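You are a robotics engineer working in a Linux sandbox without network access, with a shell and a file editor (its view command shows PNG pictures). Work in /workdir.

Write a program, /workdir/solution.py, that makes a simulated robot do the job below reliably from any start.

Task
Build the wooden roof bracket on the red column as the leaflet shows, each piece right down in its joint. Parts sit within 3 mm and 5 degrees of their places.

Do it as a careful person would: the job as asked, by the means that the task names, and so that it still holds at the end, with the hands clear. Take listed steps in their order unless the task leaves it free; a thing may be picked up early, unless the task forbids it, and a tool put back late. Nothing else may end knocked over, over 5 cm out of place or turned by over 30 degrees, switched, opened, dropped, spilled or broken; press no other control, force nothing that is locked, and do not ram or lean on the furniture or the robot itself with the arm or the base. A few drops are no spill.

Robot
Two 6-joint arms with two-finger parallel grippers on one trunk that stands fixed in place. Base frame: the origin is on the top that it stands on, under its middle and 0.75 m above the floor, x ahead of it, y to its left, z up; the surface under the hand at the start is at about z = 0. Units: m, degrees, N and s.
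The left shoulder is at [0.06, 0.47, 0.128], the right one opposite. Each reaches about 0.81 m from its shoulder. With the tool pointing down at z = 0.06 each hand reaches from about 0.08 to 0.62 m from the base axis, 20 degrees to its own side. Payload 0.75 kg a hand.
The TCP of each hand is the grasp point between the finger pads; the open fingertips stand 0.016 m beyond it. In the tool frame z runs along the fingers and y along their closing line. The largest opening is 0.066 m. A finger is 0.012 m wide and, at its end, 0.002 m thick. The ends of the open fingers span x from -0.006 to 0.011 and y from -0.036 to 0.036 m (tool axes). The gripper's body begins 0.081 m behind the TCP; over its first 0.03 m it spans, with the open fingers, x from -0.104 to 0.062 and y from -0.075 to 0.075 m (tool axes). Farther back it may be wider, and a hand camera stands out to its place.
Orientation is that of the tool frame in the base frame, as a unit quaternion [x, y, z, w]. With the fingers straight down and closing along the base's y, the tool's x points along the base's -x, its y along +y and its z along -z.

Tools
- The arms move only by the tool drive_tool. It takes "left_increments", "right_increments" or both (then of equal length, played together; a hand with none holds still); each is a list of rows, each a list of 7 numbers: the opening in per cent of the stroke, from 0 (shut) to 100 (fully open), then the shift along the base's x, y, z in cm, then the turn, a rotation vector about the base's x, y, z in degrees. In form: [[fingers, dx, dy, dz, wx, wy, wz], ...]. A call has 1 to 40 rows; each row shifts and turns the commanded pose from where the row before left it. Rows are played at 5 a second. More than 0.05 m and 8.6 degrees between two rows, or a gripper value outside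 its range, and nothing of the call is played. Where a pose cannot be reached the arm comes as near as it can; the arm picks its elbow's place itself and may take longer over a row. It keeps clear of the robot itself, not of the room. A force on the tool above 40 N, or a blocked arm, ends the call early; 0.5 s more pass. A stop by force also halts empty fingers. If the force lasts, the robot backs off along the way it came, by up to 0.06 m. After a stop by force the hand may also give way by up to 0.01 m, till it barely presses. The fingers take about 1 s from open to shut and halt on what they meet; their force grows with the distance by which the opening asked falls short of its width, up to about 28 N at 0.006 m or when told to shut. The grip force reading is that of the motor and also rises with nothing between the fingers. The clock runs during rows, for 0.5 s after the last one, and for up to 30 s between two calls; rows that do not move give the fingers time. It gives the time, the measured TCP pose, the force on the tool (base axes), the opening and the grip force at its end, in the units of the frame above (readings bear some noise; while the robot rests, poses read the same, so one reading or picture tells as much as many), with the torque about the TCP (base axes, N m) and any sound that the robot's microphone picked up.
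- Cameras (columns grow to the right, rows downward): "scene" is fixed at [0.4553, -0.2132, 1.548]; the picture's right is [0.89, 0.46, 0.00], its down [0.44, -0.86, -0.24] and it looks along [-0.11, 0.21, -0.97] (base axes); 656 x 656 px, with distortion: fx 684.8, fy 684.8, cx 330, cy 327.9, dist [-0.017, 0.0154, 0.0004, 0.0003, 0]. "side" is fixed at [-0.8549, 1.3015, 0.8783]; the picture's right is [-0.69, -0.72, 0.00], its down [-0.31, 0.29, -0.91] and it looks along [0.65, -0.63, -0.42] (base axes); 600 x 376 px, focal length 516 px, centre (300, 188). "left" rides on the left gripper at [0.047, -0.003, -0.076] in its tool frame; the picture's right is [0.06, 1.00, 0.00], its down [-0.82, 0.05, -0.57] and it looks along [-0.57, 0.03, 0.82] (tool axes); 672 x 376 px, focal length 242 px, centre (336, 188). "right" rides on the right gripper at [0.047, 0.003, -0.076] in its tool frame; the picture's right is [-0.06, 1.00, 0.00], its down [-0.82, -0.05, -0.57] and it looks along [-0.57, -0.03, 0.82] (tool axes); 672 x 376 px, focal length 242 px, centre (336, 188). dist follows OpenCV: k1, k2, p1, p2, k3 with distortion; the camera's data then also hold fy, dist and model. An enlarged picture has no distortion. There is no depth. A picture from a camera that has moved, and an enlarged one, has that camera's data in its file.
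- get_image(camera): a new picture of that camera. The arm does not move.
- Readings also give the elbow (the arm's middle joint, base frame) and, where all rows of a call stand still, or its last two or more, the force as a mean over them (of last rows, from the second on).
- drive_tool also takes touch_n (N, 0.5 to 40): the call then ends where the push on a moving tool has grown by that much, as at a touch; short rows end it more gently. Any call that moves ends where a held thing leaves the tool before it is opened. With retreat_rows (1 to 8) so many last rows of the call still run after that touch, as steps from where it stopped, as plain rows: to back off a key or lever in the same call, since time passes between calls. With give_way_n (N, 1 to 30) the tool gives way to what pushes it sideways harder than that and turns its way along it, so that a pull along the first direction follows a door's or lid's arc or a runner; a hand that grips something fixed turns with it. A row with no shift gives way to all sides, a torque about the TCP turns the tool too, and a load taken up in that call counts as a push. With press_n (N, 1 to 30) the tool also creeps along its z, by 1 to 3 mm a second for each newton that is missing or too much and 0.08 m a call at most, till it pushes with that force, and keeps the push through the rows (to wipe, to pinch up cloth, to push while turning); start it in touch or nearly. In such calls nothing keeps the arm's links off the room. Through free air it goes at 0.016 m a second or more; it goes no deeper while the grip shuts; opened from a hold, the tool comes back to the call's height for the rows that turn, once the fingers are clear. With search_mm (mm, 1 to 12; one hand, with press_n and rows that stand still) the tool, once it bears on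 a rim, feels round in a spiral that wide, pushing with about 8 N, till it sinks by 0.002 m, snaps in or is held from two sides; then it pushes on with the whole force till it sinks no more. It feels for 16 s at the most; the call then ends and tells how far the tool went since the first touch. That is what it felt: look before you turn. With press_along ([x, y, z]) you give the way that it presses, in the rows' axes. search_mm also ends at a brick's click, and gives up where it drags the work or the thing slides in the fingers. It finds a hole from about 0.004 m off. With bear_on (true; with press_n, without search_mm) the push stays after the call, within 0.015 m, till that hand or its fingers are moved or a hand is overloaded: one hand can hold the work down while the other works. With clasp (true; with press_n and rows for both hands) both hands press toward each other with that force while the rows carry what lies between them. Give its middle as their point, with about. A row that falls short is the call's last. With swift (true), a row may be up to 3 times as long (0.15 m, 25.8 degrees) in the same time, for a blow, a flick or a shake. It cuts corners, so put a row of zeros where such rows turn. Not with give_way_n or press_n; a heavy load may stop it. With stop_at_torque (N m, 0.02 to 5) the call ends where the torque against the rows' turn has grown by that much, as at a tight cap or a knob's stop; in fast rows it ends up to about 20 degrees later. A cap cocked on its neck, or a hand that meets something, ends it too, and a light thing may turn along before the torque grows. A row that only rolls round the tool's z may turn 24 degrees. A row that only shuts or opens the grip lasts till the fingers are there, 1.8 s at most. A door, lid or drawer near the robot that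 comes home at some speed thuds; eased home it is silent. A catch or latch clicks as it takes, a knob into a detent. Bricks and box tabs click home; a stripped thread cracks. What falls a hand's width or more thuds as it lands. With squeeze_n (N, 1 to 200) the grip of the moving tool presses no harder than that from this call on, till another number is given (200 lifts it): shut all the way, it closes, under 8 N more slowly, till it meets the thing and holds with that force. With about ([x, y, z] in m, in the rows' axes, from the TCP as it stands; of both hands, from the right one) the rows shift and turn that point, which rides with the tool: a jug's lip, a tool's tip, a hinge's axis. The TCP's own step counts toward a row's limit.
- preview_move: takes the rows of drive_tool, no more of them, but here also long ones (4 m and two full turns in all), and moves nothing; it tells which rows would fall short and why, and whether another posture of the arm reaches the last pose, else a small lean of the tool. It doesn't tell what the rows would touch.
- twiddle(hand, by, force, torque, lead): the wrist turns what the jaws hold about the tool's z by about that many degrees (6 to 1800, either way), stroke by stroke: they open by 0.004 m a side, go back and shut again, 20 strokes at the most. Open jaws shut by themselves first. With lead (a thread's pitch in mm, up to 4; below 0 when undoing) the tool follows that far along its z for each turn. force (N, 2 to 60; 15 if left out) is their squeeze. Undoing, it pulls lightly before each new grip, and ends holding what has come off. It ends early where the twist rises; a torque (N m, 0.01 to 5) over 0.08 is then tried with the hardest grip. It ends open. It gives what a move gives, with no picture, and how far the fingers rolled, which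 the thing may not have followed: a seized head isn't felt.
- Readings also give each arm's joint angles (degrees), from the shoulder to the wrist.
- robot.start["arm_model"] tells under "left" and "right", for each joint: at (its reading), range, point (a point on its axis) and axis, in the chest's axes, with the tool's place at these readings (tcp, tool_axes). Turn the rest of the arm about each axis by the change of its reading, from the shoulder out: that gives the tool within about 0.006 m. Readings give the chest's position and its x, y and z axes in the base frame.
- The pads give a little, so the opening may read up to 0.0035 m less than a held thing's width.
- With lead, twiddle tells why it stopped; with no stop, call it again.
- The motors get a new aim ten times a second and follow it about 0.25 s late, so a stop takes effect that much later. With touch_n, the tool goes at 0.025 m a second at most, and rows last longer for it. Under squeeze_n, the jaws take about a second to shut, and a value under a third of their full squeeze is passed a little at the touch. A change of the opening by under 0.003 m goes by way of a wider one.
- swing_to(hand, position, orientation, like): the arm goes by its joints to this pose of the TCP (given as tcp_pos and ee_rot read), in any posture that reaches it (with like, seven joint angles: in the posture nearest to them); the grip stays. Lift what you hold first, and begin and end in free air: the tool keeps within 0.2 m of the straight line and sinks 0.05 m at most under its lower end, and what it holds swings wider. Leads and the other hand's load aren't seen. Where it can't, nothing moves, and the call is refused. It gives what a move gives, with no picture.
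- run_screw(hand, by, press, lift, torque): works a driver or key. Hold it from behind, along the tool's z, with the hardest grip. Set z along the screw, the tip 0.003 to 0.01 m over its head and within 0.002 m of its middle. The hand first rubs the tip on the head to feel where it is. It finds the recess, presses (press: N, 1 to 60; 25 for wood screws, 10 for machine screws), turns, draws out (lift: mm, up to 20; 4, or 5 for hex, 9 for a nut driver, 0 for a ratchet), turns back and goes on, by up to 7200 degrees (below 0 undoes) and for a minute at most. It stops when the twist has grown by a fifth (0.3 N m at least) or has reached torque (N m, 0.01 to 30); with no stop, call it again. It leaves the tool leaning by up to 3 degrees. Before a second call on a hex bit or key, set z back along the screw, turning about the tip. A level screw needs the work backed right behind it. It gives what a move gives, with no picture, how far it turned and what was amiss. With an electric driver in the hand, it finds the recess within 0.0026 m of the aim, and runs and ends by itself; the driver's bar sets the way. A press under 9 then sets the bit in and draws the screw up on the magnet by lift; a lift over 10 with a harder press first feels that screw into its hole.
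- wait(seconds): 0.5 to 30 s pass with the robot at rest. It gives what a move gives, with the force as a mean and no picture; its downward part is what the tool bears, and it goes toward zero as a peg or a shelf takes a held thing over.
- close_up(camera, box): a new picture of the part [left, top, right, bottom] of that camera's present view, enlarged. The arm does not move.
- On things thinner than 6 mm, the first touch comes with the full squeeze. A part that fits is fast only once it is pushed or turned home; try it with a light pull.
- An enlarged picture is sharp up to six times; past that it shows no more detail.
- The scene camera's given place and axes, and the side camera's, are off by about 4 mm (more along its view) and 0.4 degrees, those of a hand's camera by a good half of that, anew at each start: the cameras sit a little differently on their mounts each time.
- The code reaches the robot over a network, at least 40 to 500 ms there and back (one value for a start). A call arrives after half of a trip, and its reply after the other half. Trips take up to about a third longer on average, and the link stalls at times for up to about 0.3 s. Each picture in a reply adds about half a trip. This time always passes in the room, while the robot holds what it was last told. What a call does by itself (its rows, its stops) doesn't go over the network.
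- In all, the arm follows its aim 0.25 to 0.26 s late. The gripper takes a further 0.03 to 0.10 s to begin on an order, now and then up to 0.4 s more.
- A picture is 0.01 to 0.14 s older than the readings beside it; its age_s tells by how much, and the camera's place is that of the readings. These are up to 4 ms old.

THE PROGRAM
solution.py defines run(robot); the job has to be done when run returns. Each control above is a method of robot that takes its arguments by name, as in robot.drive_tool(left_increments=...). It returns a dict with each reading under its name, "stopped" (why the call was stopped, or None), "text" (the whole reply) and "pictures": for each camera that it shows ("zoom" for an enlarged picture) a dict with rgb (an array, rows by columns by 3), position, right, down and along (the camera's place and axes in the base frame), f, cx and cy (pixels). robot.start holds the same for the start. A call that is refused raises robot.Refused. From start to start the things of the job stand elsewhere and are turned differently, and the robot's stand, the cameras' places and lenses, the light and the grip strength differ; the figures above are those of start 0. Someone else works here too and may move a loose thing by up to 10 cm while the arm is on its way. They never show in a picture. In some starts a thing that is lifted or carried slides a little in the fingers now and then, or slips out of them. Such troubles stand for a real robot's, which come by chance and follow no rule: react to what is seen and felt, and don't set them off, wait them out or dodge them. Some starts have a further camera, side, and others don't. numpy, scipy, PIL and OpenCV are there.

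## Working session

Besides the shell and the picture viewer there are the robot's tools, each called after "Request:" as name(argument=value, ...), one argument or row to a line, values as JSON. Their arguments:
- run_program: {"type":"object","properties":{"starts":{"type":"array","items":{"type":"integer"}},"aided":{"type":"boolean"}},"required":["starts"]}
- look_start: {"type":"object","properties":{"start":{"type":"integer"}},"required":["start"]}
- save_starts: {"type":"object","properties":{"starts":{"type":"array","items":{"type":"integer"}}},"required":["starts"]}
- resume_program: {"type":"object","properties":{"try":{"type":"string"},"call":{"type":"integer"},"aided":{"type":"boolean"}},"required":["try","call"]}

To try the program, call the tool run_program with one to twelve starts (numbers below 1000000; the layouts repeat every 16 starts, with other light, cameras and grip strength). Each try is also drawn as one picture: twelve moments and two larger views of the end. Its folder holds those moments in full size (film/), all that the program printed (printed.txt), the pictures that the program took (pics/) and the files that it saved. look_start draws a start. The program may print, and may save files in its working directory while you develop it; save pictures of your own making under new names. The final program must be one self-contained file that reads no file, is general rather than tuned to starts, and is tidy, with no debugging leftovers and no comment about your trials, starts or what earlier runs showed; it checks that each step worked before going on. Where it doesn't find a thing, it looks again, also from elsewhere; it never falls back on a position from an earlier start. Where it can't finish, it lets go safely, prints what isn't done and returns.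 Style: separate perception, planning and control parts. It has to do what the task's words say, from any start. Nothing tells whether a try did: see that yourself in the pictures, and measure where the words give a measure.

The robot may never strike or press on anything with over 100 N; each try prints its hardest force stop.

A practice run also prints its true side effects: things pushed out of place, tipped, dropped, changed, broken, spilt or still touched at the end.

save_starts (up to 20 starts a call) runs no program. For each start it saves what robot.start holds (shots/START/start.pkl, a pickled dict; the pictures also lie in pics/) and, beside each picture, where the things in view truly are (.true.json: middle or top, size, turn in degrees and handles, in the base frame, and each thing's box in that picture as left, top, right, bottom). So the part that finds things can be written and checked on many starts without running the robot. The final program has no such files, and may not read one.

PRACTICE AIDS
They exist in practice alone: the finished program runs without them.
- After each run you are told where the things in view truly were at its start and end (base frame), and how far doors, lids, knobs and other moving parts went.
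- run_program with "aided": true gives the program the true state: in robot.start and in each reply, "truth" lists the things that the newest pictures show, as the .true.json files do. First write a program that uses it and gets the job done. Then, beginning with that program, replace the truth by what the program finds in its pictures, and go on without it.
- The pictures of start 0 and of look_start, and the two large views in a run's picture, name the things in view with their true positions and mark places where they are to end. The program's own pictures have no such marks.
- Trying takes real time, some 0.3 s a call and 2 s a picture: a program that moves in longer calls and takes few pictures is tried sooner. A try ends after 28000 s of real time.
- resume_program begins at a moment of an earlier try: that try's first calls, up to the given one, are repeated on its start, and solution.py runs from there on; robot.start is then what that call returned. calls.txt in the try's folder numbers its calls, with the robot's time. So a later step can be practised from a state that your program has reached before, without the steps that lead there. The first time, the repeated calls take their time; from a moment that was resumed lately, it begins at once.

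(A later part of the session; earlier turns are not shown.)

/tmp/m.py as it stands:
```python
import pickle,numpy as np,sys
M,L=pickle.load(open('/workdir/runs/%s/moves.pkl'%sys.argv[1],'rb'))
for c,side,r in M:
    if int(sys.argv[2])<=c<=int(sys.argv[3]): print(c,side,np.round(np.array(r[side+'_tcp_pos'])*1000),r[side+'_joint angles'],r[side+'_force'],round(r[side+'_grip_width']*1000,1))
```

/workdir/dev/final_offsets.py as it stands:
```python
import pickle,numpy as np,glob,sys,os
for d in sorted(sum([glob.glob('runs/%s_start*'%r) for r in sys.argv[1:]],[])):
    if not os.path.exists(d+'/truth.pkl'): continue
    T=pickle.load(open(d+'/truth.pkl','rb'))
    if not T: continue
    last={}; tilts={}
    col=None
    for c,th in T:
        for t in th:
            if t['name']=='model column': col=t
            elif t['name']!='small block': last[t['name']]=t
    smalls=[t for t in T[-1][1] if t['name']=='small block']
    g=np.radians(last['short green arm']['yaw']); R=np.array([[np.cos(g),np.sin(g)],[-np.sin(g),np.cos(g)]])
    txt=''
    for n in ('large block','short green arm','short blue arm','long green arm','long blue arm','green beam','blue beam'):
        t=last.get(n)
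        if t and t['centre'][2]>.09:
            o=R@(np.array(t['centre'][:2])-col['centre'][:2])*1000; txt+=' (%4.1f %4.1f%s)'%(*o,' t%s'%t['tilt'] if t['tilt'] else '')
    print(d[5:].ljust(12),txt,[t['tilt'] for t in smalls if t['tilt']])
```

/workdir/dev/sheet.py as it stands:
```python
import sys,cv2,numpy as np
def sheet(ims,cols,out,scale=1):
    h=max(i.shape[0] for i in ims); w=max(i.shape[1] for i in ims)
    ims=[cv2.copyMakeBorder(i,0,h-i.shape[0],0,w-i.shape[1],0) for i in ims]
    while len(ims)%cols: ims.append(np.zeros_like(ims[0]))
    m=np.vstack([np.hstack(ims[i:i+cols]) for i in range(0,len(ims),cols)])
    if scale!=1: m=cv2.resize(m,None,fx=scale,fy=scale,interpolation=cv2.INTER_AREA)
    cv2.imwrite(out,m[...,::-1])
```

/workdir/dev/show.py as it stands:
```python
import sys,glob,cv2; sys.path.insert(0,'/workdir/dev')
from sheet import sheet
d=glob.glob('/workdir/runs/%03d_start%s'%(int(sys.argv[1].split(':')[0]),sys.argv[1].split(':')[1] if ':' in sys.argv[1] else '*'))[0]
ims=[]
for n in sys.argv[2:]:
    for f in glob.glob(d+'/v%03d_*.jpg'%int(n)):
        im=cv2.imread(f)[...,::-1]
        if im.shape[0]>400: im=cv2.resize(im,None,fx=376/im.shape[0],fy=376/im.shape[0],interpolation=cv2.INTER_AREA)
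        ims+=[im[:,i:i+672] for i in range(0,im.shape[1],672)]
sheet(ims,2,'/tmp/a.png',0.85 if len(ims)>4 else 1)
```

Request:
run_program(
  starts=[83,94,84,88,90,91,92,93,95,82],
  aided=true,
)

```text
start 83: the program ran to its end; ended at 818 s after 605 calls; force stops 1, the hardest at 40 N; side effects: none; picture: runs/038_start83/film.png
truly, at the start (base frame, m): model column middle [0.193, -0.005, 0.047], turned 2.0 degrees; large block middle [0.084, -0.277, 0.017], turned 52.0 degrees; short green arm middle [0.296, 0.308, 0.018], turned -3.0 degrees; short blue arm middle [0.219, 0.181, 0.018], turned -13.0 degrees; small block middle [0.34, -0.035, 0.01], turned -6.0 degrees; small block middle [0.541, -0.303, 0.01], turned 20.0 degrees; small block middle [0.414, -0.049, 0.01], turned -7.0 degrees; small block middle [0.353, -0.429, 0.014], turned 24.0 degrees; long green arm middle [0.291, 0.217, 0.018], turned -3.0 degrees; long blue arm middle [0.298, 0.354, 0.018], turned -3.0 degrees; small block middle [0.175, -0.551, 0.01], turned -150.0 degrees; small block middle [0.097, -0.132, 0.01], turned -57.0 degrees; small block middle [0.197, -0.148, 0.01], turned -95.0 degrees; small block middle [0.328, -0.087, 0.01], turned 88.0 degrees; green beam middle [0.286, 0.125, 0.015], turned -3.0 degrees; blue beam middle [0.293, 0.263, 0.015], turned -3.0 degrees
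truly, at the end (base frame, m): model column middle [0.193, -0.005, 0.047], turned 2.0 degrees; large block middle [0.193, -0.005, 0.102], turned 93.0 degrees; short green arm middle [0.193, -0.005, 0.12], turned -87.0 degrees; short blue arm middle [0.193, -0.005, 0.12], turned -177.0 degrees; small block middle [0.143, -0.008, 0.138], turned 3.0 degrees; small block middle [0.189, 0.083, 0.172], turned 93.0 degrees; small block middle [0.104, -0.01, 0.172], turned 3.0 degrees; small block middle [0.197, -0.095, 0.172], turned 93.0 degrees; long green arm middle [0.193, -0.006, 0.154], turned -87.0 degrees; long blue arm middle [0.193, -0.006, 0.154], turned 3.0 degrees; small block middle [0.282, -0.001, 0.172], turned 3.0 degrees; small block middle [0.195, -0.056, 0.138], turned -88.0 degrees; small block middle [0.191, 0.046, 0.138], turned -87.0 degrees; small block middle [0.244, -0.003, 0.138], turned 3.0 degrees; green beam middle [0.193, -0.006, 0.185], turned -87.0 degrees; blue beam middle [0.192, -0.006, 0.185], turned 3.0 degrees
Setback: the right arm was stopped: stopped in row 3 (right hand): the force on the tool passed its limit at 40 N (the readings are from after the stop); the commanded pose is now the measured one.
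Setback: the right arm was stopped: out of reach.
Setback: the right arm was stopped: out of reach.
Setback: the right arm was stopped: out of reach.
Setback: the right arm was stopped: out of reach.
Setback: the right arm was stopped: out of reach.
The bracket is built.
built 15 calls 605 real s 1110

start 94: the program ran to its end; ended at 831 s after 584 calls; force stops 0; side effects: none; picture: runs/038_start94/film.png
truly, at the start (base frame, m): model column middle [0.21, 0.039, 0.047], turned -156.0 degrees; large block middle [0.365, -0.341, 0.021], turned 10.0 degrees; short green arm middle [0.282, 0.514, 0.014], turned -6.0 degrees; short blue arm middle [0.297, 0.225, 0.018], turned 1.0 degrees; small block middle [0.416, -0.09, 0.01], turned -75.0 degrees; small block middle [0.126, -0.287, 0.01], turned 74.0 degrees; small block middle [0.247, -0.114, 0.01], turned -7.0 degrees; small block middle [0.257, -0.465, 0.01], turned 81.0 degrees; long green arm middle [0.297, 0.271, 0.018], turned 1.0 degrees; long blue arm middle [0.295, 0.409, 0.018], turned 1.0 degrees; small block middle [0.15, -0.368, 0.01], turned -33.0 degrees; small block middle [0.073, -0.122, 0.01], turned -144.0 degrees; small block middle [0.171, -0.1, 0.01], turned 175.0 degrees; small block middle [0.317, -0.48, 0.01], turned 7.0 degrees; green beam middle [0.298, 0.179, 0.015], turned 1.0 degrees; blue beam middle [0.296, 0.317, 0.015], turned 1.0 degrees
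truly, at the end (base frame, m): model column middle [0.21, 0.039, 0.047], turned -156.0 degrees; large block middle [0.211, 0.039, 0.102], turned 114.0 degrees; short green arm middle [0.211, 0.04, 0.12], turned -66.0 degrees; short blue arm middle [0.211, 0.04, 0.12], turned -156.0 degrees; small block middle [0.175, 0.121, 0.172], turned -66.0 degrees; small block middle [0.247, -0.042, 0.172], turned 114.0 degrees; small block middle [0.231, -0.007, 0.138], turned -66.0 degrees; small block middle [0.257, 0.06, 0.138], turned -156.0 degrees; long green arm middle [0.211, 0.04, 0.154], turned -66.0 degrees; long blue arm middle [0.211, 0.04, 0.154], turned -156.0 degrees; small block middle [0.129, 0.005, 0.172], turned 23.0 degrees; small block middle [0.19, 0.086, 0.138], turned -66.0 degrees; small block middle [0.293, 0.075, 0.172], turned -157.0 degrees; small block middle [0.164, 0.019, 0.138], turned 24.0 degrees; green beam middle [0.211, 0.039, 0.185], turned -66.0 degrees; blue beam middle [0.211, 0.039, 0.185], turned -157.0 degrees
Setback: the small block is not where it was.
The bracket is built.
built 15 calls 584 real s 1113

start 84: the program ran to its end; ended at 728 s after 609 calls; force stops 0; side effects: none; picture: runs/038_start84/film.png
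truly, at the start (base frame, m): model column middle [0.323, -0.05, 0.047], turned -73.0 degrees; large block middle [0.326, -0.313, 0.021], turned 176.0 degrees; short green arm middle [0.328, 0.517, 0.014], turned 34.0 degrees; short blue arm middle [0.337, 0.195, 0.018], turned 169.0 degrees; small block middle [0.329, -0.192, 0.014], turned -33.0 degrees; small block middle [0.076, -0.207, 0.01], turned -67.0 degrees; small block middle [0.341, -0.38, 0.014], turned 5.0 degrees; small block middle [0.347, -0.478, 0.01], turned -44.0 degrees; long green arm middle [0.376, 0.251, 0.018], turned 179.0 degrees; long blue arm middle [0.388, 0.382, 0.018], turned 173.0 degrees; small block middle [0.166, -0.299, 0.01], turned 69.0 degrees; small block middle [0.559, -0.243, 0.01], turned -162.0 degrees; small block middle [0.053, -0.068, 0.01], turned 36.0 degrees; small block middle [0.437, -0.297, 0.014], turned -179.0 degrees; green beam middle [0.352, 0.101, 0.011], turned 173.0 degrees; blue beam middle [0.355, 0.318, 0.015], turned 0.0 degrees
truly, at the end (base frame, m): model column middle [0.323, -0.05, 0.047], turned -73.0 degrees; large block middle [0.323, -0.05, 0.102], turned -163.0 degrees; short green arm middle [0.323, -0.049, 0.12], turned -73.0 degrees; short blue arm middle [0.324, -0.05, 0.12], turned 18.0 degrees; small block middle [0.339, -0.098, 0.138], turned -73.0 degrees; small block middle [0.308, -0.001, 0.138], turned -73.0 degrees; small block middle [0.297, 0.036, 0.172], turned 107.0 degrees; small block middle [0.373, -0.034, 0.138], turned 17.0 degrees; long green arm middle [0.324, -0.049, 0.154], turned 107.0 degrees; long blue arm middle [0.324, -0.049, 0.154], turned 17.0 degrees; small block middle [0.275, -0.065, 0.138],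 turned 17.0 degrees; small block middle [0.409, -0.023, 0.172], turned -163.0 degrees; small block middle [0.239, -0.076, 0.172], turned -163.0 degrees; small block middle [0.351, -0.134, 0.172], turned -73.0 degrees; green beam middle [0.324, -0.049, 0.185], turned -73.0 degrees; blue beam middle [0.325, -0.049, 0.185], turned -163.0 degrees
Setback: the large block is not where it was.
The bracket is built.
built 15 calls 609 real s 981

start 88: the program ran to its end; ended at 843 s after 629 calls; force stops 0; side effects: none; picture: runs/038_start88/film.png
truly, at the start (base frame, m): model column middle [0.327, 0.171, 0.047], turned -51.0 degrees; large block middle [0.319, -0.129, 0.021], turned -89.0 degrees; short green arm middle [0.353, 0.548, 0.018], turned 147.0 degrees; short blue arm middle [0.305, 0.376, 0.018], turned 0.0 degrees; small block middle [0.298, -0.34, 0.01], turned 4.0 degrees; small block middle [0.338, 0.037, 0.01], turned -88.0 degrees; small block middle [0.219, -0.052, 0.014], turned -137.0 degrees; small block middle [0.385, -0.311, 0.01], turned 117.0 degrees; long green arm middle [0.305, 0.422, 0.018], turned 0.0 degrees; long blue arm middle [0.305, 0.677, 0.014], turned -166.0 degrees; small block middle [0.047, -0.083, 0.01], turned 156.0 degrees; small block middle [0.248, -0.244, 0.014], turned 88.0 degrees; small block middle [0.09, -0.277, 0.01], turned -31.0 degrees; small block middle [0.017, 0.089, 0.01], turned -13.0 degrees; green beam middle [0.305, 0.33, 0.015], turned 0.0 degrees; blue beam middle [0.305, 0.468, 0.015], turned 0.0 degrees
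truly, at the end (base frame, m): model column middle [0.327, 0.171, 0.047], turned -51.0 degrees; large block middle [0.327, 0.171, 0.102], turned 39.0 degrees; short green arm middle [0.328, 0.171, 0.12], turned -51.0 degrees; short blue arm middle [0.328, 0.171, 0.12], turned -141.0 degrees; small block middle [0.384, 0.101, 0.172], turned -51.0 degrees; small block middle [0.36, 0.131, 0.138], turned -51.0 degrees; small block middle [0.296, 0.21, 0.138], turned -51.0 degrees; small block middle [0.288, 0.139, 0.138], turned -141.0 degrees; long green arm middle [0.328, 0.17, 0.154], turned -51.0 degrees; long blue arm middle [0.328, 0.171, 0.154], turned -141.0 degrees; small block middle [0.368, 0.203, 0.138], turned -141.0 degrees; small block middle [0.273, 0.24, 0.172], turned 129.0 degrees; small block middle [0.397, 0.227, 0.172], turned 39.0 degrees; small block middle [0.258, 0.115, 0.172], turned 39.0 degrees; green beam middle [0.328, 0.171, 0.185], turned 129.0 degrees; blue beam middle [0.328, 0.171, 0.185], turned -141.0 degrees
Setback: the fingers do not get down beside the large block.
Setback: the small block is not where it was.
Setback: there is no room for the fingers beside the small block.
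Setback: no small block is in sight.
The bracket is built.
built 15 calls 629 real s 1118

start 90: the program ran to its end; ended at 956 s after 763 calls; force stops 0; side effects: none; picture: runs/038_start90/film.png
truly, at the start (base frame, m): model column middle [0.36, -0.041, 0.047], turned 105.0 degrees; large block middle [0.271, -0.306, 0.021], turned 106.0 degrees; short green arm middle [0.341, 0.393, 0.018], turned -8.0 degrees; short blue arm middle [0.292, 0.346, 0.018], turned 178.0 degrees; small block middle [0.34, -0.326, 0.014], turned 39.0 degrees; small block middle [0.519, -0.458, 0.01], turned 58.0 degrees; small block middle [0.476, -0.051, 0.01], turned 5.0 degrees; small block middle [0.563, -0.228, 0.01], turned 93.0 degrees; long green arm middle [0.328, 0.302, 0.018], turned -8.0 degrees; long blue arm middle [0.347, 0.438, 0.018], turned -8.0 degrees; small block middle [0.445, -0.217, 0.014], turned 74.0 degrees; small block middle [0.117, -0.144, 0.01], turned 59.0 degrees; small block middle [0.192, -0.376, 0.01], turned 58.0 degrees; small block middle [0.212, 0.112, 0.01], turned 165.0 degrees; green beam middle [0.315, 0.21, 0.015], turned -8.0 degrees; blue beam middle [0.377, 0.496, 0.011], turned -16.0 degrees
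truly, at the end (base frame, m): model column middle [0.36, -0.041, 0.047], turned 105.0 degrees; large block middle [0.36, -0.041, 0.102], turned 15.0 degrees; short green arm middle [0.36, -0.041, 0.12], turned -75.0 degrees; short blue arm middle [0.36, -0.041, 0.12], turned -165.0 degrees; small block middle [0.373, -0.09, 0.138], turned 105.0 degrees; small block middle [0.311, -0.053, 0.138], turned 15.0 degrees; small block middle [0.383, -0.126, 0.172], turned -75.0 degrees; small block middle [0.337, 0.046, 0.172], turned 105.0 degrees; long green arm middle [0.36, -0.04, 0.154], turned -75.0 degrees; long blue arm middle [0.36, -0.04, 0.154], turned -165.0 degrees; small block middle [0.446, -0.018, 0.172], turned 15.0 degrees; small block middle [0.409, -0.027, 0.138], turned 15.0 degrees; small block middle [0.274, -0.063, 0.172], turned 15.0 degrees; small block middle [0.347, 0.009, 0.138], turned 105.0 degrees; green beam middle [0.359, -0.04, 0.185], turned -75.0 degrees; blue beam middle [0.359, -0.04, 0.185], turned -165.0 degrees
Setback: the large block is not where it was.
Setback: the short blue arm has shifted in the fingers.
The bracket is built.
built 15 calls 763 real s 1253

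start 91: the program ran to its end; ended at 987 s after 601 calls; force stops 0; side effects: none; picture: runs/038_start91/film.png
truly, at the start (base frame, m): model column middle [0.326, 0.2, 0.047], turned -89.0 degrees; large block middle [0.46, 0.188, 0.017], turned 37.0 degrees; short green arm middle [0.284, 0.618, 0.018], turned -25.0 degrees; short blue arm middle [0.39, 0.442, 0.018], turned -4.0 degrees; small block middle [0.345, -0.161, 0.014], turned -14.0 degrees; small block middle [0.163, -0.021, 0.01], turned 95.0 degrees; small block middle [0.131, -0.279, 0.01], turned 126.0 degrees; small block middle [0.257, -0.28, 0.01], turned -180.0 degrees; long green arm middle [0.325, 0.483, 0.018], turned 2.0 degrees; long blue arm middle [0.31, 0.725, 0.014], turned -165.0 degrees; small block middle [0.369, -0.316, 0.01], turned 110.0 degrees; small block middle [0.646, -0.104, 0.01], turned 40.0 degrees; small block middle [0.202, 0.179, 0.01], turned -94.0 degrees; small block middle [0.361, 0.102, 0.01], turned -179.0 degrees; green beam middle [0.248, 0.314, 0.011], turned -180.0 degrees; blue beam middle [0.323, 0.529, 0.015], turned 2.0 degrees
truly, at the end (base frame, m): model column middle [0.326, 0.2, 0.047], turned -89.0 degrees; large block middle [0.326, 0.2, 0.102], turned 1.0 degrees; short green arm middle [0.326, 0.2, 0.12], turned 91.0 degrees; short blue arm middle [0.326, 0.2, 0.12], turned 1.0 degrees; small block middle [0.275, 0.198, 0.138], turned -178.0 degrees; small block middle [0.377, 0.201, 0.138], turned -179.0 degrees; small block middle [0.415, 0.201, 0.172], turned -179.0 degrees; small block middle [0.324, 0.288, 0.172], turned -89.0 degrees; long green arm middle [0.326, 0.199, 0.154], turned -88.0 degrees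; long blue arm middle [0.326, 0.199, 0.154], turned -179.0 degrees; small block middle [0.328, 0.11, 0.172], turned 91.0 degrees; small block middle [0.238, 0.197, 0.172], turned -179.0 degrees; small block middle [0.328, 0.148, 0.138], turned -89.0 degrees; small block middle [0.325, 0.25, 0.138], turned -89.0 degrees; green beam middle [0.326, 0.198, 0.185], turned 91.0 degrees; blue beam middle [0.326, 0.199, 0.185], turned 1.0 degrees
The bracket is built.
built 15 calls 601 real s 1237

start 92: the program ran to its end; ended at 879 s after 625 calls; force stops 0; side effects: none; picture: runs/038_start92/film.png
truly, at the start (base frame, m): model column middle [0.317, -0.005, 0.047], turned -97.0 degrees; large block middle [0.359, -0.214, 0.021], turned 92.0 degrees; short green arm middle [0.355, 0.364, 0.018], turned 0.0 degrees; short blue arm middle [0.355, 0.226, 0.018], turned 0.0 degrees; small block middle [0.169, -0.367, 0.01], turned 2.0 degrees; small block middle [0.454, 0.014, 0.01], turned 69.0 degrees; small block middle [0.431, 0.081, 0.01], turned -147.0 degrees; small block middle [0.525, -0.408, 0.01], turned -23.0 degrees; long green arm middle [0.355, 0.272, 0.018], turned 0.0 degrees; long blue arm middle [0.355, 0.513, 0.014], turned 147.0 degrees; small block middle [0.426, -0.053, 0.01], turned -75.0 degrees; small block middle [0.583, -0.253, 0.01], turned -22.0 degrees; small block middle [0.282, -0.37, 0.014], turned 21.0 degrees; small block middle [0.466, -0.111, 0.01], turned 165.0 degrees; green beam middle [0.355, 0.18, 0.015], turned 0.0 degrees; blue beam middle [0.355, 0.318, 0.015], turned 0.0 degrees
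truly, at the end (base frame, m): model column middle [0.317, -0.005, 0.047], turned -97.0 degrees; large block middle [0.317, -0.005, 0.102], turned 83.0 degrees; short green arm middle [0.317, -0.005, 0.12], turned -97.0 degrees; short blue arm middle [0.316, -0.005, 0.12], turned -7.0 degrees; small block middle [0.405, -0.016, 0.172], turned 172.0 degrees; small block middle [0.367, -0.011, 0.138], turned 172.0 degrees; small block middle [0.323, 0.046, 0.138], turned 83.0 degrees; small block middle [0.328, 0.084, 0.172], turned 83.0 degrees; long green arm middle [0.317, -0.004, 0.154], turned -97.0 degrees; long blue arm middle [0.317, -0.004, 0.154], turned 173.0 degrees; small block middle [0.31, -0.055, 0.138], turned -97.0 degrees; small block middle [0.229, 0.007, 0.172], turned -8.0 degrees; small block middle [0.306, -0.093, 0.172], turned 83.0 degrees; small block middle [0.266, 0.002, 0.138], turned 173.0 degrees; green beam middle [0.316, -0.005, 0.185], turned -97.0 degrees; blue beam middle [0.316, -0.005, 0.185], turned -7.0 degrees
The bracket is built.
built 15 calls 625 real s 1104

start 93: the program ran to its end; ended at 763 s after 551 calls; force stops 0; side effects: none; picture: runs/038_start93/film.png
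truly, at the start (base frame, m): model column middle [0.325, 0.038, 0.047], turned 4.0 degrees; large block middle [0.164, -0.257, 0.017], turned -110.0 degrees; short green arm middle [0.313, 0.402, 0.018], turned 18.0 degrees; short blue arm middle [0.337, 0.212, 0.018], turned -2.0 degrees; small block middle [0.403, -0.105, 0.01], turned 53.0 degrees; small block middle [0.378, -0.472, 0.01], turned 10.0 degrees; small block middle [0.511, -0.27, 0.01], turned 106.0 degrees; small block middle [0.073, -0.325, 0.01], turned -157.0 degrees; long green arm middle [0.339, 0.258, 0.018], turned -2.0 degrees; long blue arm middle [0.425, 0.515, 0.014], turned -27.0 degrees; small block middle [0.437, -0.463, 0.01], turned -96.0 degrees; small block middle [0.334, -0.085, 0.01], turned -29.0 degrees; small block middle [0.275, -0.382, 0.014], turned 93.0 degrees; small block middle [0.11, -0.138, 0.01], turned 66.0 degrees; green beam middle [0.336, 0.166, 0.015], turned -2.0 degrees; blue beam middle [0.34, 0.304, 0.015], turned -2.0 degrees
truly, at the end (base frame, m): model column middle [0.325, 0.038, 0.047], turned 4.0 degrees; large block middle [0.325, 0.038, 0.102], turned -86.0 degrees; short green arm middle [0.326, 0.037, 0.12], turned -86.0 degrees; short blue arm middle [0.326, 0.038, 0.12], turned 4.0 degrees; small block middle [0.322, 0.088, 0.138], turned 94.0 degrees; small block middle [0.332, -0.051, 0.172], turned 94.0 degrees; small block middle [0.414, 0.044, 0.172], turned 4.0 degrees; small block middle [0.237, 0.031, 0.172], turned 4.0 degrees; long green arm middle [0.326, 0.037, 0.154], turned -86.0 degrees; long blue arm middle [0.326, 0.037, 0.154], turned 4.0 degrees; small block middle [0.32, 0.126, 0.172], turned 93.0 degrees; small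 block middle [0.329, -0.014, 0.138], turned -86.0 degrees; small block middle [0.275, 0.034, 0.138], turned 4.0 degrees; small block middle [0.376, 0.042, 0.138], turned -176.0 degrees; green beam middle [0.326, 0.037, 0.185], turned 94.0 degrees; blue beam middle [0.326, 0.037, 0.185], turned 4.0 degrees
The bracket is built.
built 15 calls 551 real s 986

start 95: the program ran to its end; ended at 692 s after 579 calls; force stops 0; side effects: none; picture: runs/038_start95/film.png
truly, at the start (base frame, m): model column middle [0.343, 0.135, 0.047], turned -25.0 degrees; large block middle [0.157, -0.165, 0.017], turned 86.0 degrees; short green arm middle [0.357, 0.462, 0.018], turned -172.0 degrees; short blue arm middle [0.365, 0.327, 0.018], turned 173.0 degrees; small block middle [0.492, -0.369, 0.01], turned 157.0 degrees; small block middle [0.197, 0.017, 0.01], turned -9.0 degrees; small block middle [0.369, -0.364, 0.01], turned 76.0 degrees; small block middle [0.334, -0.045, 0.01], turned -69.0 degrees; long green arm middle [0.384, 0.617, 0.014], turned -164.0 degrees; long blue arm middle [0.347, 0.508, 0.018], turned -1.0 degrees; small block middle [0.255, -0.274, 0.014], turned -13.0 degrees; small block middle [0.148, -0.317, 0.01], turned -71.0 degrees; small block middle [0.526, -0.222, 0.01], turned 101.0 degrees; small block middle [0.18, 0.116, 0.01], turned 62.0 degrees; green beam middle [0.344, 0.278, 0.015], turned -1.0 degrees; blue beam middle [0.346, 0.416, 0.015], turned -1.0 degrees
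truly, at the end (base frame, m): model column middle [0.343, 0.135, 0.047], turned -25.0 degrees; large block middle [0.343, 0.135, 0.102], turned 155.0 degrees; short green arm middle [0.343, 0.135, 0.12], turned 65.0 degrees; short blue arm middle [0.342, 0.135, 0.12], turned 155.0 degrees; small block middle [0.423, 0.098, 0.172], turned -25.0 degrees; small block middle [0.364, 0.182, 0.138], turned -115.0 degrees; small block middle [0.296, 0.157, 0.138], turned -25.0 degrees; small block middle [0.389, 0.114, 0.138], turned -25.0 degrees; long green arm middle [0.343, 0.136, 0.154], turned 65.0 degrees; long blue arm middle [0.343, 0.136, 0.154], turned -25.0 degrees; small block middle [0.306, 0.055, 0.172], turned -115.0 degrees; small block middle [0.381, 0.217, 0.172], turned -115.0 degrees; small block middle [0.263, 0.174, 0.172], turned 154.0 degrees; small block middle [0.321, 0.089, 0.138], turned 65.0 degrees; green beam middle [0.343, 0.135, 0.185], turned -115.0 degrees; blue beam middle [0.343, 0.135, 0.185], turned -25.0 degrees
Setback: the small block has shifted in the fingers.
Setback: the small block is not where it was.
The bracket is built.
built 15 calls 579 real s 954

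start 82: the program ran to its end; ended at 704 s after 552 calls; force stops 0; side effects: none; picture: runs/038_start82/film.png
truly, at the start (base frame, m): model column middle [0.328, -0.041, 0.047], turned -94.0 degrees; large block middle [0.28, -0.224, 0.021], turned -122.0 degrees; short green arm middle [0.355, 0.364, 0.018], turned 0.0 degrees; short blue arm middle [0.359, 0.521, 0.014], turned -171.0 degrees; small block middle [0.167, -0.266, 0.01], turned 51.0 degrees; small block middle [0.444, -0.443, 0.01], turned -155.0 degrees; small block middle [0.541, -0.299, 0.01], turned 70.0 degrees; small block middle [0.06, -0.083, 0.01], turned 154.0 degrees; long green arm middle [0.345, 0.218, 0.018], turned 2.0 degrees; long blue arm middle [0.355, 0.41, 0.018], turned 0.0 degrees; small block middle [0.49, -0.361, 0.01], turned -112.0 degrees; small block middle [0.439, -0.217, 0.014], turned 130.0 degrees; small block middle [0.386, -0.277, 0.014], turned 48.0 degrees; small block middle [0.431, -0.124, 0.01], turned -172.0 degrees; green beam middle [0.187, 0.135, 0.011], turned -20.0 degrees; blue beam middle [0.355, 0.318, 0.015], turned 0.0 degrees
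truly, at the end (base frame, m): model column middle [0.328, -0.041, 0.047], turned -94.0 degrees; large block middle [0.328, -0.041, 0.102], turned -94.0 degrees; short green arm middle [0.328, -0.041, 0.12], turned -94.0 degrees; short blue arm middle [0.328, -0.041, 0.12], turned 176.0 degrees; small block middle [0.334, 0.048, 0.172], turned -93.0 degrees; small block middle [0.417, -0.046, 0.172], turned 176.0 degrees; small block middle [0.323, -0.129, 0.172], turned 86.0 degrees; small block middle [0.278, -0.037, 0.138], turned -4.0 degrees; long green arm middle [0.328, -0.04, 0.154], turned -93.0 degrees; long blue arm middle [0.328, -0.041, 0.154], turned -4.0 degrees; small block middle [0.239, -0.035, 0.172], turned -4.0 degrees; small block middle [0.379, -0.044, 0.138], turned -4.0 degrees; small block middle [0.332, 0.01, 0.138], turned 86.0 degrees; small block middle [0.325, -0.091, 0.138], turned 86.0 degrees; green beam middle [0.328, -0.041, 0.185], turned -94.0 degrees; blue beam middle [0.328, -0.04, 0.185], turned -4.0 degrees
Setback: the small block is not where it was.
The bracket is built.
built 15 calls 552 real s 948
```

```bash
cd /workdir; python3 dev/final_offsets.py 038; n=$(grep -n "SETBACK" runs/038_start83/log.txt | head -1 | cut -d: -f1); sed -n "$((n-10)),$((n+45))p" runs/038_start83/log.txt | cut -c1-330
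```

```text
038_start82   ( 0.0  0.0) ( 0.0  0.0) ( 0.0  0.0) (-1.0 -0.1) ( 0.0  0.0) ( 0.0  0.0) (-1.0 -0.1) []
038_start83   ( 0.0  0.0) ( 0.0  0.0) ( 0.0  0.0) ( 1.0 -0.1) ( 1.0 -0.1) ( 1.0 -0.1) ( 0.9 -1.1) []
038_start84   ( 0.0  0.0) (-1.0  0.3) ( 0.3  1.0) (-0.7  1.2) (-0.7  1.2) (-0.7  1.2) (-0.4  2.2) []
038_start88   ( 0.0  0.0) ( 0.6  0.8) ( 0.6  0.8) ( 1.4  0.1) ( 0.6  0.8) ( 0.6  0.8) ( 0.6  0.8) []
038_start90   ( 0.0  0.0) ( 0.0  0.0) ( 0.0  0.0) (-1.0  0.3) (-1.0  0.3) (-1.2 -0.7) (-1.2 -0.7) []
038_start91   ( 0.0  0.0) ( 0.0  0.0) ( 0.0  0.0) (-1.0  0.0) (-1.0  0.0) (-2.0  0.0) (-1.0  0.0) []
038_start92   ( 0.0  0.0) ( 0.0  0.0) ( 0.1 -1.0) (-1.0 -0.1) (-1.0 -0.1) ( 0.1 -1.0) ( 0.1 -1.0) []
038_start93   ( 0.0  0.0) ( 1.1  0.9) ( 0.1  1.0) ( 1.1  0.9) ( 1.1  0.9) ( 1.1  0.9) ( 1.1  0.9) []
038_start94   ( 0.4  0.9) (-0.5  1.3) (-0.5  1.3) (-0.5  1.3) (-0.5  1.3) ( 0.4  0.9) ( 0.4  0.9) []
038_start95   ( 0.0  0.0) ( 0.0  0.0) (-0.4  0.9) ( 0.9  0.4) ( 0.9  0.4) ( 0.0  0.0) ( 0.0  0.0) []sed: invalid option -- '7'
Usage: sed [OPTION]... {script-only-if-no-other-script} [input-file]...

  -n, --quiet, --silent
                 suppress automatic printing of pattern space
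      --debug
                 annotate program execution
  -e script, --expression=script
                 add the script to the commands to be executed
  -f script-file, --file=script-file
                 add the contents of script-file to the commands to be executed
  --follow-symlinks
                 follow symlinks when processing in place
  -i[SUFFIX], --in-place[=SUFFIX]
                 edit files in place (makes backup if SUFFIX supplied)
  -l N, --line-length=N
                 specify the desired line-wrap length for the 'l' command
  --posix
                 disable all GNU extensions.
  -E, -r, --regexp-extended
                 use extended regular expressions in the script
                 (for portability use POSIX -E).
  -s, --separate
                 consider files as separate rather than as a single,
                 continuous long stream.
      --sandbox
                 operate in sandbox mode (disable e/r/w commands).
  -u, --unbuffered
                 load minimal amounts of data from the input files and flush
                 the output buffers more often
  -z, --null-data
                 separate lines by NUL characters
      --help     display this help and exit
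      --version  output version information and exit

If no -e, --expression, -f, or --file option is given, then the first
non-option argument is taken as the sed script to interpret.  All
remaining arguments are names of input files; if no input files are
specified, then the standard input is read.

GNU sed home page: <https://www.gnu.org/software/sed/>.
General help using GNU software: <https://www.gnu.org/gethelp/>.
```

```bash
cd /workdir; grep -B7 -A3 "SETBACK" runs/038_start88/log.txt | cut -c1-170
```

```text
c14 v2 F l d[-18 -20 -3] t[-1 -1 0] loose 0.80
c14 v3 FOUND 15 missing {} tilted [] TRUE []
c14 PICK left large block [311.7 -127.2 20.5] cost 3.6 tool z [19.6 0. -53.8] pad [0. 0. 16.] manner 0 t 22
c16 travel left off [-1.8 2. 1.4]
c17 v4 F l d[-4 6 2] t[1 1 1] loose 0.92
c19 v5 loose 0.91
c24 settle 4 False [-1.9 -0.1 -4.3 -0.2 -0.2 -0. ]
c24 SETBACK the fingers do not get down beside the large block
c25 PICK left large block [311.9 -126.9 21.3] cost 3.8 tool z [28.6 0. -49.6] pad [0. 0. 16.] manner 0 t 46
c26 travel left off [2.6 1.1 -8.5]
c27 v6 F l d[-4 4 1] t[1 1 1] loose 0.95
--
c148 v40 built 0.87 SEAT [-0.2 0.3 -0.1 -0.8 0.2 0.2] 0.88 each 67/77 203/236 225/271 264/295 314/352 L[0.2 0.4 -0.3]
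c148 PICK left small block [297.7 765.3 10. ] cost 3.1 tool z [ 0. 0. -57.3] pad [0. 0. 13.5] manner 0 t 197
c149 travel left off [-1. 0.1 -1.4]
c150 v41 F FAILED l d[-12 -5 -1] t[0 0 1] loose 0.02
c151 v42 F l d[-15 0 2] t[0 0 1] loose 0.93
c152 v43 FOUND 10 missing {'small block': 1} tilted [] TRUE []
c152 v44 FOUND 10 missing {'small block': 1} tilted [] TRUE []
c152 SETBACK the small block is not where it was
c153 travel left off [2.3 -0. 2.2]
c155 travel right off [-1.5 0.4 -0.3]
c157 v45 FOUND 10 missing {'small block': 1} tilted [] TRUE []
--
c190 PICK left small block [38.6 -84.2 10. ] cost 3.7 tool z [ 0. 0. -57.3] pad [0. 0. 13.5] manner 0 t 280
c191 travel right off [0.2 0.4 0.5]
c192 travel left off [-2.2 0.2 -1.5]
c193 v61 F l d[-2 4 2] t[0 1 1] loose 0.97
c194 v62 each 0/0 0/0 0/0 0/0 0/0 0/0
c194 turned False tilt 0
c196 v63 loose 0.92
c196 SETBACK there is no room for the fingers beside the small block
c197 PICK left small block [38.9 -83.7 9.9] cost 4.0 tool z [-11.9 0. -56. ] pad [0. 0. 13.5] manner 0 t 297
c198 travel left off [5.3 0.6 3.1]
c199 v64 F l d[-2 4 3] t[0 1 1] loose 0.96
--
c467 v140 held 0.95 built 0.87 ERR [-0.2 -0.4 9.2 0.3 0.4 -0.5] L[-0.2 0.4 0.4]
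c469 sink 2 None -0.4
c471 v141 held 0.94 built 0.91 ERR [-0.4 0.2 2.1 -0.9 -0.1 0.2] L[-0.4 0.5 -0.1]
c471 sink 0 None 0.6
c475 v142 built 0.94 SEAT [-0.4 0.3 0. -0.1 0.2 -0.8] 0.95 each 45/45 0/0 0/0 0/0 0/0 0/0 101/101 0/0 59/65 227/228 103/133 0/0 317/329 L[-0. 0.4 0.2]
c476 travel left off [0.2 -0.8 1.5]
c478 travel right off [-1.4 -0.5 1.6]
c478 SETBACK no small block is in sight
c486 v143 FOUND 2 missing {'small block': 1} tilted [] TRUE []
c487 travel right off [0.1 -1.1 2.6]
c488 v144 F r d[-11 2 3] t[1 -1 1]
```

```bash
cd /workdir; sed -n "1,48p" runs/038_start83/log.txt | cut -c1-420; python3 /tmp/m.py 038_start83 10 40
```

```text
c3 travel left off [-0.2 -1.2 5.5]
c4 TEXT right hand out of reach, approached as far as the arm can: row 6 (row 6: the arm is stretched; short by 0.01 m and 1.0 degrees) | right joints allow a turn about the tool's z of: [110.0, -240.0]
c4 SETBACK the right arm was stopped: out of reach
c12 v1 FOUND 14 missing {'small block': 1} tilted [] TRUE []
c13 TEXT right joints allow a turn about the tool's z of: [100.0, -240.0] | stops so far: 1, the hardest at 40 N | stopped in row 3 (right hand): the force on the tool passed its limit at 40 N (the readings are from after the stop); the commanded pose is now the measured one
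c13 SETBACK the right arm was stopped: stopped in row 3 (right hand): the force on the tool passed its limit at 40 N (the readings are from after the stop); the commanded pose is now the measured one
c13 PICK right large block [ 83.8 -269.7 16.5] cost 3.2 tool z [ 0. 0. -57.3] pad [0. 0. 16.] manner 0 t 18
c14 TEXT right hand out of reach, approached as far as the arm can: row 1 (row 1: joint 5 at its end (1 is at the shoulder); short by 0.009 m and 2.0 degrees) | right joints allow a turn about the tool's z of: [100.0, -240.0] | stops so far: 1, the hardest at 40 N
c14 SETBACK the right arm was stopped: out of reach
c14 PICK right large block [ 83.8 -269.7 16.5] cost 3.2 tool z [ 0. 0. -57.3] pad [0. 0. 16.] manner 0 t 21
c15 TEXT right hand out of reach, approached as far as the arm can: row 1 (row 1: joint 5 at its end (1 is at the shoulder); short by 0.008 m and 2.0 degrees) | right joints allow a turn about the tool's z of: [100.0, -240.0] | stops so far: 1, the hardest at 40 N
c15 SETBACK the right arm was stopped: out of reach
c15 PICK right large block [ 83.8 -269.7 16.5] cost 3.2 tool z [ 0. 0. -57.3] pad [0. 0. 16.] manner 0 t 23
c16 TEXT right hand out of reach, approached as far as the arm can: row 1 (row 1: joint 5 at its end (1 is at the shoulder); short by 0.006 m and 2.0 degrees) | right joints allow a turn about the tool's z of: [100.0, -240.0] | stops so far: 1, the hardest at 40 N
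c16 SETBACK the right arm was stopped: out of reach
c16 PICK right large block [ 83.8 -269.7 16.5] cost 3.2 tool z [ 0. 0. -57.3] pad [0. 0. 16.] manner 0 t 26
c17 TEXT right hand out of reach, approached as far as the arm can: row 1 (row 1: joint 5 at its end (1 is at the shoulder); short by 0.006 m and 2.0 degrees) | right joints allow a turn about the tool's z of: [100.0, -240.0] | stops so far: 1, the hardest at 40 N
c17 SETBACK the right arm was stopped: out of reach
c17 PICK right large block [ 83.8 -269.7 16.5] cost 3.2 tool z [ 0. 0. -57.3] pad [0. 0. 16.] manner 0 t 28
c18 TEXT right hand out of reach, approached as far as the arm can: row 1 (row 1: joint 5 at its end (1 is at the shoulder); short by 0.006 m and 2.0 degrees) | right joints allow a turn about the tool's z of: [100.0, -240.0] | stops so far: 1, the hardest at 40 N
c18 SETBACK the right arm was stopped: out of reach
c18 PICK right large block [ 83.8 -269.7 16.5] cost 3.2 tool z [ 0. 0. -57.3] pad [0. 0. 16.] manner 0 t 30
c19 travel right off [-1.6 -1.6 7.4]
c20 v2 F r d[-7 13 0] t[-2 -1 1] loose 0.96
c22 v3 loose 0.91
c26 v4 inhand 0.92 pad [0.3 -0. 16.6] axis z [-0.3 -0.1 -57.3] w 54.7
c26 FIT right 1 large block [194.3 1.2 85. ] cost 0.9
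c27 travel right off [-0.5 -0.6 -2.9]
c28 v5 F r d[-4 14 0] t[0 -2 1] held 0.93 built 0.94 ERR [0.9 -3.2 41.8 -2.9 -3.9 -0.4]
c33 v6 F held 0.93 l d[3 5 5] t[-2 -1 -1] built 0.83 ERR [0.8 -1.3 20.4 0.1 -1.7 0. ]
c36 settle 3 True [-0.5 0.6 -0.7 -0.7 0.1 -0.1]
c38 v7 held 0.92 built 0.94 ERR [0.8 -0.5 12.4 0.4 -0.8 0.2]
c41 sink 3 None 0.2
c43 v8 held 0.91 built 0.90 ERR [0.4 -0.2 4.9 0.7 -0.2 0.2]
c45 sink 2 None -1.6
c49 v9 built 0.90 SEAT [0.5 -0.4 0.5 0.3 0.2 0.4] 0.93 each 205/251 744/798 L[0.3 0.2 0.4]
c49 PICK left short green arm [299.2 315.8 18. ] cost 3.6 tool z [ 9.9 0. -56.4] pad [-43. 0. 12.] manner 0 t 74
c50 travel left off [1.5 1.7 2.5]
c51 v10 F l d[1 5 2] t[2 1 -2] loose 0.85
c53 v11 loose 0.88
c57 v12 inhand 0.86 pad [43. 0.1 12.1] axis z [-10.1 -0.6 -56.4] w 15.2
c57 FIT left 2 short green arm [194.8 1.8 106.5] cost 0.9
c58 travel right off [0.5 2.4 1.9]
c59 travel left off [-0. 0.3 -0.3]
c60 v13 F l d[-2 4 5] t[1 -2 -2] held 0.82 built 0.85 ERR [0.4 0.8 56.3 -1.5 7.1 0.8] L[0.1 -0.1 0.8]
c64 v14 F held 0.85 r d[-3 11 -1] t[2 0 0] built 0.88 ERR [0.9 -0.9 21.9 -0.8 1.4 0.7] L[0.2 -0. 0.1]
c70 settle 6 True [0.6 0.5 0.2 0.4 -0.2 0.5]
c72 v15 held 0.87 built 0.95 ERR [0. 0.2 15.4 -1. 0.5 -0.8] L[0.1 -0. 0.4]
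13 right [284. -54. 351.] [61.4, 38.2, 0.0, 4.6, 0.9, 126.7, 68.7] [12.3, 23.3, 27.0] 66.2
14 right [283. -54. 351.] [61.5, 38.2, 0.0, 4.6, 0.9, 126.7, 68.6] [11.9, 22.5, 25.7] 66.2
15 right [285. -51. 348.] [61.5, 37.6, 0.0, 6.7, 0.7, 125.3, 67.8] [1.7, 3.4, -2.3] 66.2
16 right [280. -52. 353.] [62.0, 37.8, 0.0, 4.9, 0.7, 126.4, 67.5] [7.5, 11.9, 15.0] 66.2
17 right [278. -50. 352.] [62.4, 37.6, 0.0, 5.5, 0.7, 125.9, 67.1] [-1.5, -1.7, -2.8] 66.2
18 right [274. -50. 355.] [62.7, 36.8, 0.0, 6.4, 0.7, 125.6, 66.0] [0.8, 3.6, 7.3] 66.2
19 right [  84. -269.   86.] [82.9, -23.6, 0.0, 141.6, 0.4, 61.2, 31.0] [1.6, 8.6, 0.0] 66.2
21 right [  92. -281.   53.] [81.4, -19.4, 0.0, 145.8, -1.1, 55.5, 29.2] [0.2, 0.7, 5.9] 66.2
23 right [  93. -282.   26.] [81.0, -14.6, 0.0, 148.5, -1.2, 48.2, 29.3] [0.5, 0.8, 5.5] 66.2
24 right [  93. -282.   25.] [80.9, -14.5, 0.0, 148.6, -1.0, 48.0, 29.0] [0.4, 1.4, 9.5] 54.7
25 right [  93. -284.   78.] [80.8, -23.3, 0.0, 143.1, -1.0, 62.2, 28.6] [-0.7, 1.1, -7.5] 54.7
27 right [200. -10. 151.] [73.9, 23.2, 0.0, 72.5, -2.0, 81.5, -17.7] [-4.2, -14.8, -4.1] 54.7
29 left [347. 101. 201.] [35.0, 30.7, 0.0, 63.3, 45.1, 103.7, -104.9] [-13.2, 9.7, -2.8] 65.9
30 left [326.  80. 198.] [38.5, 31.9, 0.0, 62.4, 46.1, 103.8, -107.3] [-13.3, 9.7, -3.6] 65.9
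31 right [199.  -8. 130.] [73.4, 26.0, 0.0, 72.0, -0.4, 82.1, -18.9] [-4.9, -12.1, -2.8] 54.7
34 right [198.  -8. 124.] [73.4, 26.8, 0.0, 72.0, 0.0, 82.1, -19.0] [-2.5, -8.4, -0.7] 54.7
35 right [199.  -9. 120.] [73.3, 27.2, 0.0, 71.9, -0.3, 82.2, -19.1] [-4.2, -11.9, -2.0] 54.7
36 right [199.  -8. 122.] [73.3, 27.2, 0.0, 71.6, -0.1, 82.5, -19.1] [0.9, 5.7, -1.7] 54.7
39 right [199.  -8. 117.] [73.3, 27.8, 0.0, 71.6, -0.1, 82.4, -19.1] [-2.0, -4.7, 5.3] 54.7
40 right [199.  -8. 117.] [73.3, 27.8, 0.0, 71.6, -0.1, 82.4, -19.0] [-0.9, -4.4, 6.7] 54.7
```

```bash
cd /workdir; python3 /tmp/m.py 038_start88 14 34; sed -n '1,3p' runs/038_start88/log.txt | cut -c1-200; grep -E "FOUND|PICK" runs/038_start88/log.txt | cut -c1-120 | sed -n '7,70p'; python3 dev/show.py 038:88 5 41 45 143
```

```text
15 left [509. 199. 297.] [28.6, 20.0, 0.0, 52.8, 6.7, 83.8, -44.2] [-2.7, 2.0, -0.2] 66.0
16 left [328. -86.  84.] [61.2, 48.1, 0.0, 43.8, 9.9, 72.6, -30.0] [9.3, -18.3, 1.3] 66.0
18 left [ 314. -121.   60.] [64.4, 53.6, 0.0, 38.6, 8.3, 68.5, -25.3] [-8.8, 19.6, -0.9] 66.0
20 left [ 318. -132.   29.] [64.4, 59.7, 0.0, 32.6, 8.5, 68.5, -25.7] [-7.6, 15.4, 2.4] 66.0
21 left [ 317. -132.   26.] [64.5, 59.8, 0.0, 33.0, 8.5, 68.3, -25.6] [6.4, -12.7, 0.8] 66.0
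22 left [ 316. -134.   36.] [64.5, 59.6, 0.0, 31.6, 8.9, 69.2, -25.6] [-7.0, 14.1, 0.4] 66.0
23 left [ 316. -133.   26.] [64.5, 60.1, 0.0, 32.5, 8.7, 68.6, -25.7] [-4.2, 7.4, 1.8] 66.0
24 left [ 316. -132.   22.] [64.5, 60.4, 0.0, 32.4, 8.6, 68.7, -25.8] [-2.6, 6.2, -4.1] 66.0
25 left [ 316. -131.   39.] [64.5, 60.3, 0.0, 29.4, 8.2, 72.2, -24.8] [5.9, -10.5, -3.9] 66.0
26 left [ 318. -103.   68.] [61.8, 41.9, 0.0, 61.9, 16.5, 49.6, -33.5] [9.5, -17.7, -2.2] 66.0
28 left [ 312. -110.   70.] [62.5, 42.0, 0.0, 61.7, 17.3, 48.5, -34.3] [-7.3, 15.1, 1.5] 66.0
30 left [ 315. -110.   68.] [62.2, 42.4, 0.0, 61.5, 17.4, 48.5, -34.5] [-2.2, 4.2, 2.7] 66.0
31 left [ 317. -111.   67.] [62.1, 42.5, 0.0, 61.5, 17.4, 48.0, -34.4] [0.0, 1.2, 4.1] 66.0
32 left [ 316. -129.   30.] [63.1, 49.5, 0.0, 55.1, 16.7, 48.1, -33.0] [-7.9, 15.8, 0.6] 66.0
33 left [ 316. -131.   29.] [63.1, 49.8, 0.0, 55.1, 16.8, 47.6, -32.7] [-1.3, 3.2, 2.2] 66.0
34 left [ 316. -131.   29.] [63.1, 49.8, 0.0, 55.1, 16.8, 47.4, -32.7] [-7.9, 14.1, 0.8] 54.9
c3 travel left off [1.3 -1.6 2.3]
c4 travel right off [2.3 0.8 2.7]
c12 v1 FOUND 14 missing {'small block': 1} tilted [] TRUE []
c121 PICK left small block [327.2 35.8 10. ] cost 2.5 tool z [ 0. 0. -57.3] pad [0. 0. 13.5] manner 0 t 159
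c148 PICK left small block [297.7 765.3 10. ] cost 3.1 tool z [ 0. 0. -57.3] pad [0. 0. 13.5] manner 0 t 197
c152 v43 FOUND 10 missing {'small block': 1} tilted [] TRUE []
c152 v44 FOUND 10 missing {'small block': 1} tilted [] TRUE []
c157 v45 FOUND 10 missing {'small block': 1} tilted [] TRUE []
c160 v47 FOUND 10 missing {'small block': 1} tilted [] TRUE []
c160 v48 FOUND 10 missing {'small block': 1} tilted [] TRUE []
c163 v50 FOUND 10 missing {'small block': 1} tilted [] TRUE []
c163 v51 FOUND 10 missing {'small block': 1} tilted [] TRUE []
c163 PICK left small block [210.4 -50.6 14. ] cost 3.3 tool z [ 0. 0. -57.3] pad [0. 0. 13.5] manner 0 t 235
c190 PICK left small block [38.6 -84.2 10. ] cost 3.7 tool z [ 0. 0. -57.3] pad [0. 0. 13.5] manner 0 t 280
c197 PICK left small block [38.9 -83.7 9.9] cost 4.0 tool z [-11.9 0. -56. ] pad [0. 0. 13.5] manner 0 t 297
c240 PICK right small block [376.7 -309.3 10. ] cost 4.2 tool z [36.8 0. -43.9] pad [0. 0. 13.5] manner 0 t 339
c268 PICK left long green arm [294.2 425.7 17.1] cost 3.4 tool z [ 0. 0. -57.3] pad [-23. 0. 12.] manner 0 t 375
c304 PICK left long blue arm [290.9 681.3 13.8] cost 3.6 tool z [ 9.9 0. -56.4] pad [-23. 0. 12.] manner 0 t 423
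c349 PICK right small block [290.1 -338.2 10.4] cost 6.8 tool z [ 0. 36.8 -43.9] pad [0. 0. 11.5] manner 0 t 470
c376 PICK right small block [240.7 -243.3 14.3] cost 8.9 tool z [ 0. 0. -57.3] pad [0. 0. 13.5] manner 0 t 508
c396 PICK left small block [123.1 28.4 10. ] cost 3.0 tool z [ 0. 0. -57.3] pad [0. 0. 13.5] manner 0 t 535
c424 PICK right small block [ 82.9 -276.7 10. ] cost 9.1 tool z [ 0. 0. -57.3] pad [0. 0. 13.5] manner 0 t 574
c444 PICK left small block [122.2 31. 10. ] cost 3.2 tool z [ 0. 0. -57.3] pad [0. 0. 13.5] manner 0 t 600
c486 v143 FOUND 2 missing {'small block': 1} tilted [] TRUE []
c489 v145 FOUND 2 missing {'small block': 1} tilted [] TRUE []
c489 v146 FOUND 2 missing {'small block': 1} tilted [] TRUE []
c492 v148 FOUND 2 missing {'small block': 1} tilted [] TRUE []
c492 v149 FOUND 3 missing {} tilted [] TRUE []
c492 PICK left small block [7.4 86.4 10. ] cost 6.5 tool z [-0. -23.3 -52.3] pad [0. 0. 11.5] manner 0 t 679
c515 PICK left small block [120.1 123. 10. ] cost 2.8 tool z [ 0. 0. -57.3] pad [0. 0. 13.5] manner 0 t 716
c543 PICK left green beam [298.1 329.8 14.4] cost 2.7 tool z [ 0. 0. -57.3] pad [-28. 0. 12.] manner 0 t 747
c574 PICK left blue beam [294.8 469.3 13.1] cost 3.5 tool z [ 0. 0. -57.3] pad [-28. 0. 12.] manner 0 t 783
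```

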